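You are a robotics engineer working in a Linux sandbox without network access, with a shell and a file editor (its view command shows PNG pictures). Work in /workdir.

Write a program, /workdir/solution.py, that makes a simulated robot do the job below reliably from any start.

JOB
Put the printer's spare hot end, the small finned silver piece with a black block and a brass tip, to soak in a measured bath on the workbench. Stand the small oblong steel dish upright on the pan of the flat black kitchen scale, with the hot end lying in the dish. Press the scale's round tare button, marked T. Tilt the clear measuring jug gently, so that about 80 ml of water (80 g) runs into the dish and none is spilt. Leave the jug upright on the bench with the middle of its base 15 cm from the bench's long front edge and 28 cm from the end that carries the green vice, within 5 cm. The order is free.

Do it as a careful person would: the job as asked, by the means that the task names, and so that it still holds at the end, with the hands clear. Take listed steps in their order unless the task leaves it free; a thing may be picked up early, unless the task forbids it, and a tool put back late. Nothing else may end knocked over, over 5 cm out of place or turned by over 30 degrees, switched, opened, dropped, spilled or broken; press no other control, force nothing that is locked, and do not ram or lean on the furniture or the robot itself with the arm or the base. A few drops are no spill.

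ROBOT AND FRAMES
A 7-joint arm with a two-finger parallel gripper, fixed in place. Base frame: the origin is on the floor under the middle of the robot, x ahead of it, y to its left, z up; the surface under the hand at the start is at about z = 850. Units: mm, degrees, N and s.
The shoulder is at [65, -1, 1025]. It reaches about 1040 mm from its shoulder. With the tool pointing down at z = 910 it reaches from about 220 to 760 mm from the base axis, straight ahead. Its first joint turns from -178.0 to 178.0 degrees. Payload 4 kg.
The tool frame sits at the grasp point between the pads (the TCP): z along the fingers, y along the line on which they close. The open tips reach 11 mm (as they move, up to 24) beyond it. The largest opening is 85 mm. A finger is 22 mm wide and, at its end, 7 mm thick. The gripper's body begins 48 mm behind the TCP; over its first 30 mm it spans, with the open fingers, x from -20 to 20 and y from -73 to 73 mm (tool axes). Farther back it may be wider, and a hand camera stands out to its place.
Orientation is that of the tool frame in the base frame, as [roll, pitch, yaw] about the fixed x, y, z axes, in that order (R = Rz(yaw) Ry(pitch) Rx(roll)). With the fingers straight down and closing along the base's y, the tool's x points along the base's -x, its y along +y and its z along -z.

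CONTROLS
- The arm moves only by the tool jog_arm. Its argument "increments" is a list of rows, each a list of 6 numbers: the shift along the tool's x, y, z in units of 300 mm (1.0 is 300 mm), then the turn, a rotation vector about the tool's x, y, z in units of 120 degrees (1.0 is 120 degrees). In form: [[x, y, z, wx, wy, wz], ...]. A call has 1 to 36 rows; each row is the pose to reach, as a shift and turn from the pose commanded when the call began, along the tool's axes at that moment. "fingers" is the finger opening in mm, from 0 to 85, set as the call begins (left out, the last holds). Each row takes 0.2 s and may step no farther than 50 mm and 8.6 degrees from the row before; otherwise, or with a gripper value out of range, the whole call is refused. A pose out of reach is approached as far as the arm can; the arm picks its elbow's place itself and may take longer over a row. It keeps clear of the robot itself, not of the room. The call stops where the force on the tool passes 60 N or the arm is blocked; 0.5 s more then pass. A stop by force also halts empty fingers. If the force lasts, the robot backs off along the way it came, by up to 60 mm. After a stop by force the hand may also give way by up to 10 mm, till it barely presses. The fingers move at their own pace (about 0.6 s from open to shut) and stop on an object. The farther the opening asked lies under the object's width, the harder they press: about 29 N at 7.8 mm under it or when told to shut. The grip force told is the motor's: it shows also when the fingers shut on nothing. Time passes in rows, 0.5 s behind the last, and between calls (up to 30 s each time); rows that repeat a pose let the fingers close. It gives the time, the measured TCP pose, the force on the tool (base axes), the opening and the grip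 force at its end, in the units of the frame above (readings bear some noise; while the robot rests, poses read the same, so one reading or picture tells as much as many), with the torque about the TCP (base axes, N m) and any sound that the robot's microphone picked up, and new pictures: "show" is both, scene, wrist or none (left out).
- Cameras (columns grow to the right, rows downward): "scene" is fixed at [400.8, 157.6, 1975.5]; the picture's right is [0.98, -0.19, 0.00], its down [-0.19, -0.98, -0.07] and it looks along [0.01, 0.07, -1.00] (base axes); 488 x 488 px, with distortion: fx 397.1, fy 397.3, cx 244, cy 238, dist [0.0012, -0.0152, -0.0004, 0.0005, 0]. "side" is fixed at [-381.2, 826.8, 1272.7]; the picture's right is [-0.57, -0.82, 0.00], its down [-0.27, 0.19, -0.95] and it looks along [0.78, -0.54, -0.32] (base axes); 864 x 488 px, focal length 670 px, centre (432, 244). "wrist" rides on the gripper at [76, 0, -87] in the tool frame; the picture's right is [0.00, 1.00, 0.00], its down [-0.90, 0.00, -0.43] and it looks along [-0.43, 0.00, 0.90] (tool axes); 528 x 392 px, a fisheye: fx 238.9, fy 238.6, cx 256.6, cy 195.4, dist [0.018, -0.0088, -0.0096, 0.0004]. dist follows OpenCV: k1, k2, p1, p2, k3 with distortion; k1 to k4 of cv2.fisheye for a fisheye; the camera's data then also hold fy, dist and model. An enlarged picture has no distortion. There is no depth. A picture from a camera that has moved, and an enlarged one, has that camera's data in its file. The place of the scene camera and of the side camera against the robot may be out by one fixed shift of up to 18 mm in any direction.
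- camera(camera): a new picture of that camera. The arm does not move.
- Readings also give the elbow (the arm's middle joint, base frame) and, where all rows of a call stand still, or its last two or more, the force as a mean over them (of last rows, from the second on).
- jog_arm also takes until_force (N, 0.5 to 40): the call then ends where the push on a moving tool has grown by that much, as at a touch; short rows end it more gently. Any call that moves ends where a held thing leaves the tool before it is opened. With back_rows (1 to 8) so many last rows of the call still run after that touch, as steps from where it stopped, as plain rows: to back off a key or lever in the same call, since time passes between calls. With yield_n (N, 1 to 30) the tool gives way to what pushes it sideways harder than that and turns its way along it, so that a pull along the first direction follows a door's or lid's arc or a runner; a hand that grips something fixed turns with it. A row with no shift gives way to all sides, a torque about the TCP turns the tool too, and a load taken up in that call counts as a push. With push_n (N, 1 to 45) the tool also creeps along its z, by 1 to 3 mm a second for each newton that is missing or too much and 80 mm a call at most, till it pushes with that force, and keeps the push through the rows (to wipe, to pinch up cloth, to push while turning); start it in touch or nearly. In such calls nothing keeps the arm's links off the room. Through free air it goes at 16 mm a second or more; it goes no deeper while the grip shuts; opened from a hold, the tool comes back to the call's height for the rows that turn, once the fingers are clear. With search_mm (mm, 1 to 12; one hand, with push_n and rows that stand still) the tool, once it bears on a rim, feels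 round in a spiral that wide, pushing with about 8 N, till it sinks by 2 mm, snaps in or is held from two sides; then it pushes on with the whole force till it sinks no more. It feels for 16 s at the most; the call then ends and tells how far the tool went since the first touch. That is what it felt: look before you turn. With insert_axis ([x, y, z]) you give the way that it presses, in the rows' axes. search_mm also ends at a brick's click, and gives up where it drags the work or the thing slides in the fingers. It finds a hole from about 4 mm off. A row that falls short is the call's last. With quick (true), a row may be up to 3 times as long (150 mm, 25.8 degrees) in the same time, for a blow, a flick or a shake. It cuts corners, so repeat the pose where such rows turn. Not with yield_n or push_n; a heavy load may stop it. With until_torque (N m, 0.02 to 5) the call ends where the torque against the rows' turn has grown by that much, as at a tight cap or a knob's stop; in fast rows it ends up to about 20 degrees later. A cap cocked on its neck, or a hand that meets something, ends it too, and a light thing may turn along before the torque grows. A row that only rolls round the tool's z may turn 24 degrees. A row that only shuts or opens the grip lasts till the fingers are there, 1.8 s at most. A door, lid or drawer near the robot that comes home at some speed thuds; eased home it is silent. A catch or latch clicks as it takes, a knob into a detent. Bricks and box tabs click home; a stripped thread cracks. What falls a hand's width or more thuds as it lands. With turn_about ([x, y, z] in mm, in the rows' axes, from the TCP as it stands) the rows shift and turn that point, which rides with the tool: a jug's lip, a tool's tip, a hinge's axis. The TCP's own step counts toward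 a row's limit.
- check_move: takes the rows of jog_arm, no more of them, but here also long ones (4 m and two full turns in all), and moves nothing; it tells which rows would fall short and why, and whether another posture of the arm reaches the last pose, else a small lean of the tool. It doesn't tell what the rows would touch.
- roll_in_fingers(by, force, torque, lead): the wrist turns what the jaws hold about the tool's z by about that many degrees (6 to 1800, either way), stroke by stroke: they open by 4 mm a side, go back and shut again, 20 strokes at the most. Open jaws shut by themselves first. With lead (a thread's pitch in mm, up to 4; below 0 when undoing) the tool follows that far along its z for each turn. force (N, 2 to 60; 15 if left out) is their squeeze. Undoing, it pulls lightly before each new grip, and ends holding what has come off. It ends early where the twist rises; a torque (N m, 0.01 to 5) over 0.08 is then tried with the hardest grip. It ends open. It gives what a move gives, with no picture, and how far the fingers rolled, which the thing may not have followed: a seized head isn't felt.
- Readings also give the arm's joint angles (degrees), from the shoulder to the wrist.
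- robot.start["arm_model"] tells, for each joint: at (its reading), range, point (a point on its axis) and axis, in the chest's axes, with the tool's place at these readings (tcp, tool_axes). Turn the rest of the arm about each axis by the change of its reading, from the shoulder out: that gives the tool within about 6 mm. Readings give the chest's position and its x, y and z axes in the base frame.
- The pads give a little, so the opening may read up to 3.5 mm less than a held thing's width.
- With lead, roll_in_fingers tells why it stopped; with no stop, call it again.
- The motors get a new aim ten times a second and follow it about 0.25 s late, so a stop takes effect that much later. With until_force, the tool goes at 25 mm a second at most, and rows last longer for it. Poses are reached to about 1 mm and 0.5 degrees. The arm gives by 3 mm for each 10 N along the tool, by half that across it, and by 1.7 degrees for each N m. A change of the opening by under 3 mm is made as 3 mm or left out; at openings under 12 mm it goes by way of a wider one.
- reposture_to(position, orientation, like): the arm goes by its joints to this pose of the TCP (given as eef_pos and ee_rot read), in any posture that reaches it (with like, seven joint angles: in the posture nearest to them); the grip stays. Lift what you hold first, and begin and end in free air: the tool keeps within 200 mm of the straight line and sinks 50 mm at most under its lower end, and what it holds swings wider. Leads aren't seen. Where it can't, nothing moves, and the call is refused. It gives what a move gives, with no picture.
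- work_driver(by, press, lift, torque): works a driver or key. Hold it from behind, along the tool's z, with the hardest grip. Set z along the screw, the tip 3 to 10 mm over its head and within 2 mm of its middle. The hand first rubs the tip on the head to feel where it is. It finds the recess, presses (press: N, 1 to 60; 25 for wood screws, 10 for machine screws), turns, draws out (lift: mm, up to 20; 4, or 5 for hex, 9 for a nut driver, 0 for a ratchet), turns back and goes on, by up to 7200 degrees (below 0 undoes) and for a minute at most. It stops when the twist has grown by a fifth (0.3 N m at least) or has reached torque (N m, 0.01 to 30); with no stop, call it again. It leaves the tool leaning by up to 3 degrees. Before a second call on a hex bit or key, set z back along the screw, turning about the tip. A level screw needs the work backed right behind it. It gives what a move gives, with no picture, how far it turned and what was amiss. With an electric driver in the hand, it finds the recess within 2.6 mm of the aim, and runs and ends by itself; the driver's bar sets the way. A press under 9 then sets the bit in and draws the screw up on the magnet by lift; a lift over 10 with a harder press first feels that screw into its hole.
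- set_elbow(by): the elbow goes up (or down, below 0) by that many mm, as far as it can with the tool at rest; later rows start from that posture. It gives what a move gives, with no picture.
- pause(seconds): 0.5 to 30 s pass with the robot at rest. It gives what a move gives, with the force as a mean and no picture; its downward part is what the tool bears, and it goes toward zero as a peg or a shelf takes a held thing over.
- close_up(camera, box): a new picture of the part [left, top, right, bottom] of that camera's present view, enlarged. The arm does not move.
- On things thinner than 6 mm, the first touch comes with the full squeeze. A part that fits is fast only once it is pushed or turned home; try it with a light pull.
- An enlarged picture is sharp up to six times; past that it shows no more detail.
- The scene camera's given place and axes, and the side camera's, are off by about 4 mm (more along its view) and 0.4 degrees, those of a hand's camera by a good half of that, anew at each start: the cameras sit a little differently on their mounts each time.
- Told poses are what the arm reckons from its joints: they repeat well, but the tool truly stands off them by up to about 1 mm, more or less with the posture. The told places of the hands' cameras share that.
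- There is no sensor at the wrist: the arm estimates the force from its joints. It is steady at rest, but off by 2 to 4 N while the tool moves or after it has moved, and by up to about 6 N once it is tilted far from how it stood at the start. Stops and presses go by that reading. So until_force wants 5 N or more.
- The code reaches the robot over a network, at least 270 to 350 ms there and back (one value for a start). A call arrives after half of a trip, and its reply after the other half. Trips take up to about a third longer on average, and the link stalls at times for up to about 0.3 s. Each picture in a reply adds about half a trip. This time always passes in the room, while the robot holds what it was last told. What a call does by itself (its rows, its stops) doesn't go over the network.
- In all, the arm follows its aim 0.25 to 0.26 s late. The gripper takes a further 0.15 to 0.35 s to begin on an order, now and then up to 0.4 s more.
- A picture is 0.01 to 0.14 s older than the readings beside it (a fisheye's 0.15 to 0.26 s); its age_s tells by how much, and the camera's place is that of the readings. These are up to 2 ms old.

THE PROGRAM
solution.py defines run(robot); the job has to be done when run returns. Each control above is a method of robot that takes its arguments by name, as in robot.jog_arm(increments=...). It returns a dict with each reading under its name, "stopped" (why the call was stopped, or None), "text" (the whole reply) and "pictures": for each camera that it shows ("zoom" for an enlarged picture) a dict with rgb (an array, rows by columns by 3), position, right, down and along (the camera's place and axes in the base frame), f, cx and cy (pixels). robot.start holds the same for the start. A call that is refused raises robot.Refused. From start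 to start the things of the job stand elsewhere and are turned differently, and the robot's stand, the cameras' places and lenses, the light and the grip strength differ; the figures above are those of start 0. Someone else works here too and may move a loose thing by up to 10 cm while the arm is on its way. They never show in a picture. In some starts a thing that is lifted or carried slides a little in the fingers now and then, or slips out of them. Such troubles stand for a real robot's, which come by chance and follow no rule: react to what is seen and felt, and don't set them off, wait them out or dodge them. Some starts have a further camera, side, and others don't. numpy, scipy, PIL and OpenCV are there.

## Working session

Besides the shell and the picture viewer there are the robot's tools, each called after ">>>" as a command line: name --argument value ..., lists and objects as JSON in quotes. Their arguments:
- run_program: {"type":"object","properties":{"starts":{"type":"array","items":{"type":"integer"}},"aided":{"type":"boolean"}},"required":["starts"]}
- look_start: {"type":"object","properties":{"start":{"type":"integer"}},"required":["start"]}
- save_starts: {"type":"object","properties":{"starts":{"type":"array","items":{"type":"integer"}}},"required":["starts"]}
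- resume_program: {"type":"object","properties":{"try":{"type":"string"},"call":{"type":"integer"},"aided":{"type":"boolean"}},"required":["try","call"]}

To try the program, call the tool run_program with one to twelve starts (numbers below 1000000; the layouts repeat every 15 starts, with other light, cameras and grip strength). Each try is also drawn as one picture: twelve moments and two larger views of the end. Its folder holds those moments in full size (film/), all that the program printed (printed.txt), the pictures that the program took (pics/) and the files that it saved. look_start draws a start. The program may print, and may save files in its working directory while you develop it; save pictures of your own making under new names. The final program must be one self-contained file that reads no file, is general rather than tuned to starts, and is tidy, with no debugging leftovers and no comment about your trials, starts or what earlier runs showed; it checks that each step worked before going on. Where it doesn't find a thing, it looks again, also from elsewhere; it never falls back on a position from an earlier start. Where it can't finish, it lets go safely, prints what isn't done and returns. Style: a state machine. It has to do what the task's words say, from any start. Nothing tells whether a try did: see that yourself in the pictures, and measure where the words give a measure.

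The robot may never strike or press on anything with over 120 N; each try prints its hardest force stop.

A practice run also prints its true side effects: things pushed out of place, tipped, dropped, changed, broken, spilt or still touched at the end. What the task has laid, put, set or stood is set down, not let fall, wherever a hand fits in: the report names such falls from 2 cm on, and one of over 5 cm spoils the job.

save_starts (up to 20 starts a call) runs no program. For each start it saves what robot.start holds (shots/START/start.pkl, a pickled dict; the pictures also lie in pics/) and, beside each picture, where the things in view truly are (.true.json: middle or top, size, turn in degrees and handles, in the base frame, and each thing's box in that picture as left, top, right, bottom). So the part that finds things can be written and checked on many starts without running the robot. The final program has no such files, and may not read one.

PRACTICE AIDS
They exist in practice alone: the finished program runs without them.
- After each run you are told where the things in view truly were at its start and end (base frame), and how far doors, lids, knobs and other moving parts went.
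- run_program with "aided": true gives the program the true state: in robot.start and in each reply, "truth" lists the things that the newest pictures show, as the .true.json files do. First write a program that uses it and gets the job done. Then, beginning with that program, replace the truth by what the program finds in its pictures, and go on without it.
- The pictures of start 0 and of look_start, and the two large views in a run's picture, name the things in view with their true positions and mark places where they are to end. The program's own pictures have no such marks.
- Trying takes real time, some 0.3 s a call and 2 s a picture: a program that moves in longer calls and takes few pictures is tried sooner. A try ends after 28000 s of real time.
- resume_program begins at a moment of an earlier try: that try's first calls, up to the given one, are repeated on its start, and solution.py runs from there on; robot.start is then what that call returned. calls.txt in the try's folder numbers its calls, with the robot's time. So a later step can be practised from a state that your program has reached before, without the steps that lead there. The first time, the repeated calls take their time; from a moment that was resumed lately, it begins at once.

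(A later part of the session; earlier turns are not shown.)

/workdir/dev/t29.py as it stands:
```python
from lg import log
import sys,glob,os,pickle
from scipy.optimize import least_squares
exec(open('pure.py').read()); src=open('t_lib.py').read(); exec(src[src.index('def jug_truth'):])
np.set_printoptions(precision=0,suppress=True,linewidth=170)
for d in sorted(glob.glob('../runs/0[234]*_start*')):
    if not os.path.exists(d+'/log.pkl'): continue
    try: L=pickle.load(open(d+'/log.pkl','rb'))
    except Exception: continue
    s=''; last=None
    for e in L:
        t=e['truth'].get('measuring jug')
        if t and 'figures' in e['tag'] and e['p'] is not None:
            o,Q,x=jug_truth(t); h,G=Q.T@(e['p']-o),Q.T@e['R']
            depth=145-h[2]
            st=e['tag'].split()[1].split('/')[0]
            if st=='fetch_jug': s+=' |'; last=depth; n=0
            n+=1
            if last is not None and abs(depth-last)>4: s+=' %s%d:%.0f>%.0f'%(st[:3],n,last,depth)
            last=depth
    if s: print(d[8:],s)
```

```bash
cd /workdir/dev; sed -n '/== fetch_hot_end/,/== pour/p' ../runs/043_start72/out.txt | grep -v 'figures\|locate scale\|locate dish 0.9' | cut -c1-140; echo; sed -n '/== fetch_dish/,/== set_dish/p' ../runs/043_start25/out.txt | cut -c1-140; python3 t29.py | grep 043_; grep -h 'track_jug' ../runs/043_start71/out.txt | head -5
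```

```text
== fetch_hot_end t=114 cpu=22 [ 485.5  261.3 1143.7] gap 0.0 q [37. 12.  8. 79. -3. 71.  3.]
    choose_grip room 12[-25.   -2.3  33.3][ 37.5   9.7 -92.2]
    #19 has_moved locate hot end 0.69 [525.4 286.7 850. ] -101 off 4 err [-4.7 -0.4] -1
    pinch gap 22.0
    #20 fetch_hot_end locate hot end 0.42 [513.9 280.9 850. ] -122 off 13 err [ 3.  -9.7] -21
!! fetch hot end: the hot end does not sit between the fingers as it should
== recover t=142 cpu=25 [527.8 311.8 939.1] gap 38.1 q [46. 50.  6. 52. 13. 92. 36.]
== inspect t=144 cpu=25 [ 528.   311.7 1075.2] gap 38.1 q [ 45.  50.   7.  27.  14. 116.  43.]
    #23 look_for locate hot end 0.93 [526.1 283.2 850. ] -98 off 4 err [-1.5  1.9] 2
== fetch_hot_end t=155 cpu=28 [ 483.6  259.5 1141.4] gap 0.0 q [44. 11. 16. 80. -4. 70.  4.]
    choose_grip room 10[-21.   -4.5  33.2][ 20.8  18.7 -96. ]
    #24 has_moved locate hot end 0.93 [523.3 280.4 850. ] -101 off 4 err [ 1.7 -0.4] -1
    pinch gap 22.0
    #25 fetch_hot_end locate hot end 0.77 [522.8 279.7 850. ] -94 off 1 err [2.3 0.2] 7
== lay_hot_end t=182 cpu=30 [523.4 302.  927. ] gap 22.0 q [  51.   41.   16.   73.    6.   70. -142.]
!! lay hot end: the hand did not get where it was sent (stopped in row 5: the held thing left the tool; the commanded pose is now the measur
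== recover t=189 cpu=30 [400.  188.2 927.5] gap 0.0 q [  45.   24.   13.  101.    4.   63. -131.]
== inspect t=190 cpu=30 [ 399.8  188.7 1074.9] gap 0.0 q [  46.   16.   14.   83.    5.   88. -129.]
    #28 look_for locate hot end 0.94 [399.1 147.4 850. ] -103 off 20 err [-0.4  0. ] -1
== fetch_hot_end t=208 cpu=34 [ 427.5  181.9 1159.5] gap 0.0 q [36. 11. 14. 73. -3. 93.  3.]
    choose_grip room 139[-11.    0.   33.7][-20.8   0.  -97.8]
    #29 has_moved locate hot end 0.61 [413.   95.6 850. ] -105 off 54 err [-30.2 -14.6] -3
!! fetch hot end: the hot end is not where I last saw it
== recover t=220 cpu=35 [401.5 157.9 938.3] gap 38.1 q [ 23.  13.   8. 115. -17.  48.  73.]
== inspect t=223 cpu=35 [ 401.8  157.7 1075.8] gap 38.1 q [ 24.   4.   8.  98. -12.  73.  65.]
    #32 look_for locate hot end 0.33 [430.2 103.2 850. ] 77 off 54 err [-43.2   0.2] 179
    #34 look_for locate hot end 0.94 [423.1  62.  850. ] -101 off 1 err [-1.4  1.9] 1
== fetch_hot_end t=237 cpu=41 [ 439.6  165.  1158.5] gap 0.0 q [35. 11. 15. 74. -3. 92.  3.]
    choose_grip room 147[-11.    0.   33.7][-20.8   0.  -97.8]
    #35 has_moved locate hot end 0.90 [418.9  63.4 850. ] -102 off 4 err [-1.9 -2.5] 0
    pinch gap 22.0
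    #36 fetch_hot_end locate hot end 0.86 [418.3  62.7 850. ] -101 off 1 err [-0.5 -0.8] 0
== lay_hot_end t=262 cpu=43 [422.1  74.  928. ] gap 22.0 q [ 15.  15.  16. 116. -20.  50.  92.]
    #37 has_moved locate dish 0.77 [212.3 683.7 868. ] -46 off 4 err [-0.3 -2.1] -1
    lower early 3.8 gap 22.0
    #38 has_moved locate dish 0.67 [213.3 685.7 868. ] -44 off 2 err [-1.  0.] 1
== inspect t=286 cpu=46 [200.3 697.1 929.5] gap 0.0 q [ 72.  60. -10.  32.  -1.  82.  58.]
    #41 look_for locate hot end 1.00 [208.1 689.5 872. ] -45 off 7 err [-1.   1.1] 1
== tare t=296 cpu=49 [ 195.3  601.5 1137.9] gap 0.0 q [76. 22. -1. 68. -0. 63.  1.]
== inspect t=314 cpu=49 [171.4 567.  932.4] gap 0.0 q [ 82.  41.   6.  67.  -4.  72. -31.]
    #44 look_for locate hot end 1.01 [208.1 690.9 872. ] -46 off 7 err [-2.   2.1] -0
    read #45 None tilt None t 327.1 gap 0.0
    read #46 0 tilt None t 329.0 gap 0.0
    read #47 0 tilt None t 329.0 gap 0.0
== fetch_jug t=329 cpu=53 [ 195.2  538.1 1143.7] gap 0.0 q [ 63.  19.  -3.  71. -20.  72.  19.]
    #48 look_for locate jug 0.82 [642.6 238.  850. ] -44 off 0 err [-0.2  3.5] 0
    pinch gap 7.9
== bring_jug t=355 cpu=54 [ 591.2  217.9 1017.3] gap 8.4 q [ 11.  40.  11.  62. -38.  88. -62.]
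    track_jug ('firm', array([111.,  36.,  17.]), array([-1., -2., -2.]), 8.4)
    track_jug ('weak', array([98. , 49.5, 21.5]), array([-1., -2., -2.]), 7.9)
!! bring jug: the jug has slid too far in the fingers
== recover t=359 cpu=55 [ 567.9  183.1 1022.6] gap 7.9 q [  6.  38.  10.  68. -39.  89. -56.]
    track_jug ('weak', array([98. , 49.5, 21.5]), array([-1., -2., -2.]), 7.9)
    track_jug ('weak', array([104. ,  48. ,  -7.5]), array([-1., -2., -2.]), 7.9)
    track_jug ('lost', array([104. ,  48. ,  -7.5]), array([-1., -2., -2.]), 7.9)
== inspect t=375 cpu=55 [ 544.8  130.7 1071.2] gap 29.7 q [ -6.  34.   8.  73. -47.  96. -53.]
    #57 look_for locate hot end 1.01 [208.1 689.5 872. ] -45 off 7 err [-1.   1.1] 1
    read #58 None tilt None t 394.8 gap 0.0
    read #59 0 tilt None t 397.8 gap 0.0
    read #60 0 tilt None t 397.8 gap 0.0
== fetch_jug t=398 cpu=59 [ 194.8  537.4 1143.4] gap 0.0 q [ 47.  21. -29.  71.  -8.  70.  10.]
    #61 look_for locate jug 0.57 [576.  185.5 850. ] -32 off 47 err [4.3 8. ] -2
    pinch gap 10.3
== bring_jug t=424 cpu=61 [ 530.4  154.7 1018.1] gap 7.9 q [  5.  36.   6.  69. -30.  92. -48.]
    track_jug ('firm', array([119. ,  27.5,  25.5]), array([-2.,  1., -6.]), 7.9)
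    track_jug ('firm', array([119. ,  26.5,  26.5]), array([-2.,  1., -6.]), 7.9)
    track_jug ('firm', array([119.,  27.,  27.]), array([-2.,  1., -6.]), 7.9)
    track_jug ('firm', array([119. ,  26. ,  27.5]), array([-2.,  1., -6.]), 7.9)
    track_jug ('firm', array([120.,  26.,  27.]), array([-2.,  1., -6.]), 7.7)
    track_jug ('firm', array([122. ,  24. ,  23.5]), array([-2.,  1., -6.]), 6.4)
    track_jug ('firm', array([122. ,  23. ,  25.5]), array([-2.,  1., -6.]), 6.4)
    track_jug ('firm', array([122. ,  23.5,  24. ]), array([-2.,  1., -6.]), 6.4)
    track_jug ('firm', array([122. ,  23.5,  25. ]), array([-2.,  1., -6.]), 6.4)
    track_jug ('firm', array([122. ,  23.5,  23.5]), array([-2.,  1., -6.]), 6.4)
    track_jug ('firm', array([122.,  23.,  25.]), array([-2.,  1., -6.]), 6.4)
    track_jug ('firm', array([122. ,  23.5,  21.5]), array([-2.,  1., -6.]), 6.4)
    track_jug ('firm', array([122.,  23.,  22.]), array([-2.,  1., -6.]), 6.4)
    track_jug ('firm', array([123.,  20.,  22.]), array([-2.,  1., -6.]), 5.5)
    #77 dish front 0.88 [ 3.4 -1.7  0. ] 0.0
== pour t=468 cpu=64 [ 230.1  604.8 1020.9] gap 5.9 q [  74.   41.  -14.   54.   21.   80. -158.]

== fetch_dish t=62 cpu=28 [ 484.3  248.3 1144. ] gap 0.0 q [40. 11. 13. 78. -4. 73.  4.]
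    choose_grip room 123[  0. -29.  33.][   0.    0. -100.]
    #14 has_moved locate dish 0.74 [386.7 220.9 850. ] -24 off 6 err [-4.   3.6] -1
!! fetch dish: the fingers met something on their way down to the dish
== recover t=80 cpu=29 [375.1 194.3 943.2] gap 22.0 q [ 46.  15.  19. 110.  -6.  56. -48.]
== inspect t=82 cpu=29 [ 375.   194.1 1075.1] gap 22.0 q [ 47.   8.  19.  93.  -3.  80. -52.]
    #15 look_for locate scale 0.96 [189.7 661.3 850. ] -45 off 1 err [-0.4 -4.2] 0
    #16 look_for locate dish 0.26 [386.7 189.9 850. ] -116 off 31 err [-20.1  42.4] 89
    #18 look_for locate dish 0.77 [381.7 141.9 850. ] 156 off 4 err [-4.3 -3.2] 1
    #19 look_for locate hot end 0.90 [519.9 267.6 850. ] -108 off 0 err [ 1.3 -7. ] -3
== fetch_dish t=98 cpu=33 [ 484.2  247.6 1143.8] gap 0.0 q [36. 11.  8. 79. -2. 72.  2.]
    choose_grip room 161[  0. -29.  33.][   0.    0. -100.]
    #20 has_moved locate dish 0.75 [384.7 145.9 850. ] -24 off 5 err [-3.3  1.7] 1
    pinch gap 2.9
    #21 fetch_dish locate dish 0.62 [384.7 147.9 850. ] -24 off 2 err [-4.6  2.2] 0
== set_dish t=121 cpu=35 [372.9 119.2 927.3] gap 2.9 q [ 36.  13.  19. 117.  -5.  51. -38.]
043_start25  | pou18:21>14 pou19:14>21
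043_start54  | set20:24>20
043_start55  |
043_start58  |
043_start63  | pou18:18>22 set26:24>17
043_start67  | pou19:23>16 set20:16>23
043_start68  | set26:22>17
043_start69  |
043_start70  | set25:18>12
043_start71  | bri6:20>14 bri9:15>9 bri10:9>4 |
043_start72  | bri3:21>-4 |
    track_jug ('firm', array([115.,  31.,  20.]), array([-5., -1.,  5.]), 7.2)
    track_jug ('firm', array([116. ,  30.5,  20.5]), array([-5., -1.,  5.]), 7.2)
    track_jug ('firm', array([116. ,  30.5,  20.5]), array([-5., -1.,  5.]), 6.8)
    track_jug ('firm', array([117. ,  29.5,  21.5]), array([-5., -1.,  5.]), 6.8)
    track_jug ('firm', array([116. ,  30.5,  15. ]), array([-5., -1.,  5.]), 6.4)
```

```bash
cd /workdir/dev; cat build.sh; ./build.sh pure; wc -l /workdir/solution.py; sed -n 1,330p /workdir/solution.py
```

```text
#!/bin/bash
cd /workdir/dev; cat p_geo.py p_arm.py p_see.py p_bench.py p_ocr.py p_jug.py p_job.py > pure.py
if [ "$1" = pure ]; then cp pure.py ../solution.py; else cat pure.py harness.py "$@" > ../solution.py; fi
python3 -m pyflakes pure.py 2>/dev/null; python3 -c "import ast;ast.parse(open('/workdir/solution.py').read())"; wc -l ../solution.py
1302 ../solution.py
1302 /workdir/solution.py
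"""Stands the dish on the scale, lays the hot end in it, tares, pours 80 g of water and parks the jug."""
from collections import Counter
from contextlib import suppress
from itertools import product

import cv2
import numpy as np
from scipy import ndimage
from scipy.spatial.transform import Rotation

# Lengths are in mm and angles in degrees. A thing's pose is (origin, axes).
BENCH_Z = 850.0
CLEAR_Z = BENCH_Z + 225                      # the empty hand travels at this height or above
X, Y, UP = np.eye(3)
SHOULDER = np.array([65.0, 0.0, 1025.0])
REACH = 732.0                                # of the wrist, from the shoulder
BERTH = 400.0                                # a wrist nearer than this, seen from above, cramps the arm
MAST_BEARING = 82.0                          # farther to the left, the raised arm meets the robot's mast
TIP = 24.0                                   # fingertips beyond the TCP
CAMERA_AT = np.array([76.0, 0.0, -87.0])     # wrist camera, tool frame
CAMERA_LEAN = 25.6


class Trouble(Exception):
    """A step did not work; the text says what was seen or felt."""


# ---------------------------------------------------------------- geometry

def unit(v):
    return np.asarray(v, float) / np.linalg.norm(v)


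def flat(v):
    return np.array([v[0], v[1], 0.0])


def at_height(p, z):
    return np.array([p[0], p[1], z])


def turn(axis, degrees):
    return by_vector(np.multiply.outer(degrees, unit(axis)))


def turn_vector(R):
    return np.degrees(Rotation.from_matrix(R).as_rotvec())


def by_vector(degrees):
    return Rotation.from_rotvec(np.radians(degrees)).as_matrix()


def bearing(v):
    return np.degrees(np.arctan2(v[1], v[0]))


def wrap(degrees):
    return (degrees + 180) % 360 - 180


def tool_axes(z, x):
    z = unit(z)
    x = unit(x - z * (x @ z))
    return np.column_stack([x, np.cross(z, x), z])


def compose(pose, local):
    return pose[0] + pose[1] @ local[0], pose[1] @ local[1]


def inverse(pose):
    return -pose[0] @ pose[1], pose[1].T


def point_of(pose, point):
    return pose[0] + pose[1] @ point


def raised(pose, by):
    return pose[0] + by * UP, pose[1]


def upright(pose):
    return pose[0], turn(UP, bearing(pose[1][:, 0]))


def close_to(pose, other, half_x, half_y, degrees=180):
    """Whether 'other' stands within these bounds of a pose, along the pose's axes."""
    (x, y, _), axes = compose(inverse(pose), other)
    return abs(x) <= half_x and abs(y) <= half_y and abs(bearing(axes[:, 0])) <= degrees


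def half_turn(pose):
    return pose[0], pose[1] @ turn(UP, 180)


def facing_like(pose, other):
    """Of a pose and its half turn, the one that faces more like 'other'."""
    return pose if pose[1][:, 0] @ other[1][:, 0] > 0 else half_turn(pose)


def off_axis(points, pose, first=0, last=0):
    """Level distances of points from a stretch of a pose's x axis."""
    x, y, _ = ((points - pose[0]) @ pose[1]).T
    return np.hypot(x - np.clip(x, first, last), y)


def project(pic, points):
    """Pixel places of base-frame points in a picture."""
    d = np.asarray(points, float) - pic["position"]
    x, y, z = d @ pic["right"], d @ pic["down"], d @ pic["along"]
    k = pic.get("dist")
    if pic.get("model") == "fisheye":
        r = np.hypot(x, y) + 1e-9
        t = np.minimum(np.arctan2(r, z), 1.4)
        s = t * np.polyval([k[3], k[2], k[1], k[0], 1], t * t) / r
        a, b = x * s, y * s
    else:
        a, b = x / np.maximum(z, 1), y / np.maximum(z, 1)
        if k is not None:
            s = np.polyval([k[4], k[1], k[0], 1], np.minimum(a * a + b * b, 1.5))
            a, b = a * s, b * s
    return np.stack([pic["cx"] + pic["f"] * a, pic["cy"] + pic.get("fy", pic["f"]) * b], -1)


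# --------------------------------------------------------------------- arm

def wrist_of(p, R):
    return p - 310 * R[:, 2]


def wrist_twist(p, R):
    """How far the camera side of the hand is turned from facing outward."""
    return wrap(bearing(np.cross(UP, R[:, 1])) - bearing(wrist_of(p, R) - SHOULDER))


def spare_reach(p, R):
    return REACH - np.linalg.norm(wrist_of(p, R) - SHOULDER)


def within_reach(p, R, spare=14):
    """The place p, drawn in level towards the robot as far as the arm needs."""
    d = wrist_of(p, R) - SHOULDER
    excess = np.hypot(d[0], d[1]) - np.sqrt(max((REACH - spare) ** 2 - d[2] ** 2, 0))
    return p - unit(flat(d)) * max(excess, 0)


def eased(steps):
    """Shares of a way of so many full steps that starts and ends softly."""
    t = np.linspace(0, 1, int(1.5 * steps) + 2)[1:]
    return t * t * (3 - 2 * t)


def view_pose(camera, target, out):
    """The tool pose that aims the wrist camera at 'target' from 'camera', or from near it if the arm needs room."""
    R = tool_axes(target - camera, out) @ turn(Y, CAMERA_LEAN)
    p = camera - R @ CAMERA_AT
    wrist = flat(wrist_of(p, R) - SHOULDER)
    if np.linalg.norm(wrist) < BERTH - 10:
        return view_pose(camera + 5 * out, target, out)
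    if bearing(wrist) > MAST_BEARING:
        return view_pose(camera + 5 * np.cross(out, UP), target, out)
    return within_reach(p, R), R


class Arm:
    """Moves the tool through poses given in the base frame."""

    def __init__(self, robot):
        self.robot = robot
        self.note(robot.start)

    def note(self, reply):
        self.reply = reply
        self.p = np.array(reply["eef_pos"], float)
        self.R = Rotation.from_euler("xyz", reply["ee_rot"], degrees=True).as_matrix()
        self.gap = reply["finger_gap"]
        self.joints = reply["joint angles"]
        self.stopped = reply.get("stopped")

    def follow(self, poses, start=None, **options):
        """Runs through the poses; False if the arm was stopped on the way."""
        for i in range(0, len(poses), 36):
            p0, R0 = start or (self.p, self.R)
            rows = [np.r_[R0.T @ (p - p0) / 300, turn_vector(R0.T @ R) / 120].tolist()
                    for p, R in poses[i:i + 36]]
            self.note(self.robot.jog_arm(increments=rows, **options))
            start = poses[i:i + 36][-1]
            if self.stopped or np.linalg.norm(start[0] - self.p) > 12:
                return False
        return True

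    def path(self, p, R, step, spin, berth):
        """An eased line that keeps the wrist 'berth' off the shoulder and the last joint off its stop."""
        first, last = (flat(wrist_of(*pose) - SHOULDER) for pose in ((self.p, self.R), (p, R)))
        twist = self.joints[6] + wrap(wrist_twist(self.p, self.R) - self.joints[6])
        yaw = wrap(bearing(last) - bearing(first)) + wrist_twist(p, R) - twist
        rest = turn_vector(self.R.T @ turn(UP, -yaw) @ R)
        need = max(np.linalg.norm(p - self.p) / step, (abs(yaw) + np.linalg.norm(rest)) / spin)
        spares = np.clip([spare_reach(self.p, self.R), spare_reach(p, R)], 0, 14)
        poses = []
        for s in eased(need):
            here, axes = self.p + (p - self.p) * s, turn(UP, yaw * s) @ self.R @ by_vector(rest * s)
            out = flat(wrist_of(here, axes) - SHOULDER)
            least = min(berth, np.linalg.norm(first) * (1 - s) + np.linalg.norm(last) * s)
            here = here + unit(out) * max(0, least - np.linalg.norm(out))
            poses.append((here if s == 1 else within_reach(here, axes, spares @ [1 - s, s]), axes))
        longest = np.linalg.norm(np.diff([self.p] + [q for q, _ in poses], axis=0), axis=1).max()
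        return poses if longest < 49 else self.path(p, R, step * 0.8, spin * 0.8, berth)

    def move(self, p, R=None, step=45, spin=8, berth=BERTH, **options):
        """A free move, which has to arrive."""
        if not self.follow(self.path(p, self.R if R is None else R, step, spin, berth), **options):
            raise Trouble("the hand did not get where it was sent (%s)" % (self.stopped or "out of reach"))

    def feel(self, p, force=7, step=2.5):
        """A slow straight move that ends at a touch; True if it touched."""
        n = int(np.linalg.norm(p - self.p) / step) + 1
        poses = [(self.p + (p - self.p) * s, self.R) for s in np.arange(1, n + 1) / n]
        return not self.follow(poses, until_force=force)

    def fingers(self, opening):
        self.note(self.robot.jog_arm(increments=[[0] * 6] * 5, fingers=opening))

    def empty(self):
        """Whether the shut fingers have nothing between them."""
        return self.gap < 0.8

    def rise(self):
        if self.p[2] < CLEAR_Z - 5:
            self.move(within_reach(at_height(self.p, CLEAR_Z), self.R))

    def travel(self, p, R, opening):
        """Goes to a pose by way of the clear height, and feels its way down from there."""
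        self.rise()
        self.move(within_reach(at_height(p, max(CLEAR_Z, p[2])), R), R, fingers=opening)
        if abs(self.joints[2]) > 25:
            self.note(self.robot.set_elbow(by=300))
        if p[2] < CLEAR_Z and self.feel(p, 8, 5):
            raise Trouble("the hand met something on its way down")

    def unfold(self, p, R):
        """Goes to a pose in free air and takes up the plain elbow-up posture there."""
        like = [bearing(wrist_of(p, R) - SHOULDER), 15, 0, 75, 0, 70, wrist_twist(p, R)]
        try:
            self.note(self.robot.reposture_to(
                position=p.tolist(), like=[float(q) for q in like],
                orientation=Rotation.from_matrix(R).as_euler("xyz", degrees=True).tolist()))
        except self.robot.Refused:
            self.move(p, R)


# ---------------------------------------------------------------- pictures

def ramp(x, zero, one):
    return np.clip((x - zero) / (one - zero), 0, 1)


def tint_of(rgb):
    """Red and blue against green, which does not change with the exposure."""
    rgb = cv2.GaussianBlur(rgb.astype(np.float32), (0, 0), 0.8) + 8
    return np.log(rgb[..., ::2] / rgb[..., 1:2])


def wood_tint(rgb):
    """The commonest warm tint among a picture's brighter pixels."""
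    tint = tint_of(rgb)[rgb[..., 1] > np.percentile(rgb[..., 1], 45)]
    counts, reds, blues = np.histogram2d(*tint.T, bins=60, range=[[-0.3, 0.9], [-1.0, 0.2]])
    counts *= ramp(reds[:-1, None] - blues[None, :-1], -0.1, 0.3)
    i, j = np.unravel_index(ndimage.gaussian_filter(counts, 2).argmax(), counts.shape)
    return np.median(tint[np.hypot(*(tint - [reds[i] + 0.01, blues[j] + 0.01]).T) < 0.07], axis=0)


def hand_mask(pic, p, R, gap):
    """1 where a wrist picture shows the room, 0 where it shows the hand or nothing."""
    mask = np.ones(pic["rgb"].shape[:2], np.uint8)
    if pic.get("model") == "fisheye":
        rows, cols = np.indices(mask.shape)
        mask[np.hypot(cols - pic["cx"], rows - pic["cy"]) > 1.06 * pic["f"]] = 0
    g = gap / 2
    parts = [[(12, g, 23), (12, g + 10, 23), (12, g, -15), (12, g + 10, -15)],
             [(14, g + 3, 8), (14, g + 15, 8), (14, g + 2, -45), (14, g + 19, -45)],
             [(18, g + 3, -30), (18, g + 28, -24), (18, 68, -68), (18, 68, -95), (18, 0, -95)],
             [(30, 0, -56), (30, 45, -56), (30, 45, -85), (30, 0, -85)]]
    share = np.linspace(0, 1, 5)[:, None, None, None]
    for part in parts:
        for side in (1, -1):
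            corners = np.array([(x * s, y * side, z) for x, y, z in part for s in (1, -1)])
            points = (corners[:, None] * share + corners * (1 - share)).reshape(-1, 3)
            pixels = np.clip(project(pic, p + points @ R.T), -3000, 3000)
            cv2.fillConvexPoly(mask, cv2.convexHull(pixels.astype(np.int32)), 0)
    return mask


class View:
    """A picture, and for each pixel how much it looks like wood, steel, ink and so on."""

    def __init__(self, pic, tint, seen=None):
        self.pic = pic
        rgb = pic["rgb"].astype(np.float32)
        seen = np.ones(rgb.shape[:2], np.float32) if seen is None else seen.astype(np.float32)
        shade = rgb.mean(axis=2)
        light = shade / np.percentile(shade[seen > 0] if seen.any() else shade, 80).clip(1)
        colour = tint_of(rgb) - np.float32(tint) + np.float32([0.11, -0.2])     # zero is grey
        warmth, stray = colour @ np.float32([0.48, -0.88]), colour @ np.float32([0.88, 0.48])
        plain = ramp(np.abs(stray), 0.12, 0.06)
        grey = plain * ramp(warmth, 0.2, 0.12) * ramp(warmth, -0.2, -0.1)
        self.layers = {
            "seen": seen,
            "shade": np.log(light + 0.15),
            "wood": plain * ramp(warmth, 0.12, 0.19) * ramp(warmth, 0.6, 0.45) * ramp(light, 0.35, 0.5),
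            "grey": grey,
            "not grey": 1 - grey,
            "murky": plain * ramp(warmth, 0.23, 0.18) * ramp(warmth, 0.02, 0.08) * ramp(light, 0.35, 0.5),
            "dark": ramp(light, 0.55, 0.35),
            "light": ramp(light, 0.4, 0.8),
            "red": ramp(stray, -0.03, 0.3),
            "green": ramp(-stray, 0.2, 0.3),
        }

    def sample(self, name, points):
        """A layer at a grid of base-frame points."""
        return cv2.remap(self.layers[name], project(self.pic, points).astype(np.float32), None, cv2.INTER_LINEAR)

    def maps(self, centre, half, step, names, contrast=1):
        """Layers laid onto a level square, 'step' mm to the cell; edges as twice their angle."""
        fine = int(np.ceil(step * np.clip(self.pic["f"] / (self.pic["position"][2] - centre[2]), 0.5, 2.5)))
        size = 2 * half + 1
        xs = ((np.arange(size * fine) + 0.5) / fine - size / 2) * step
```

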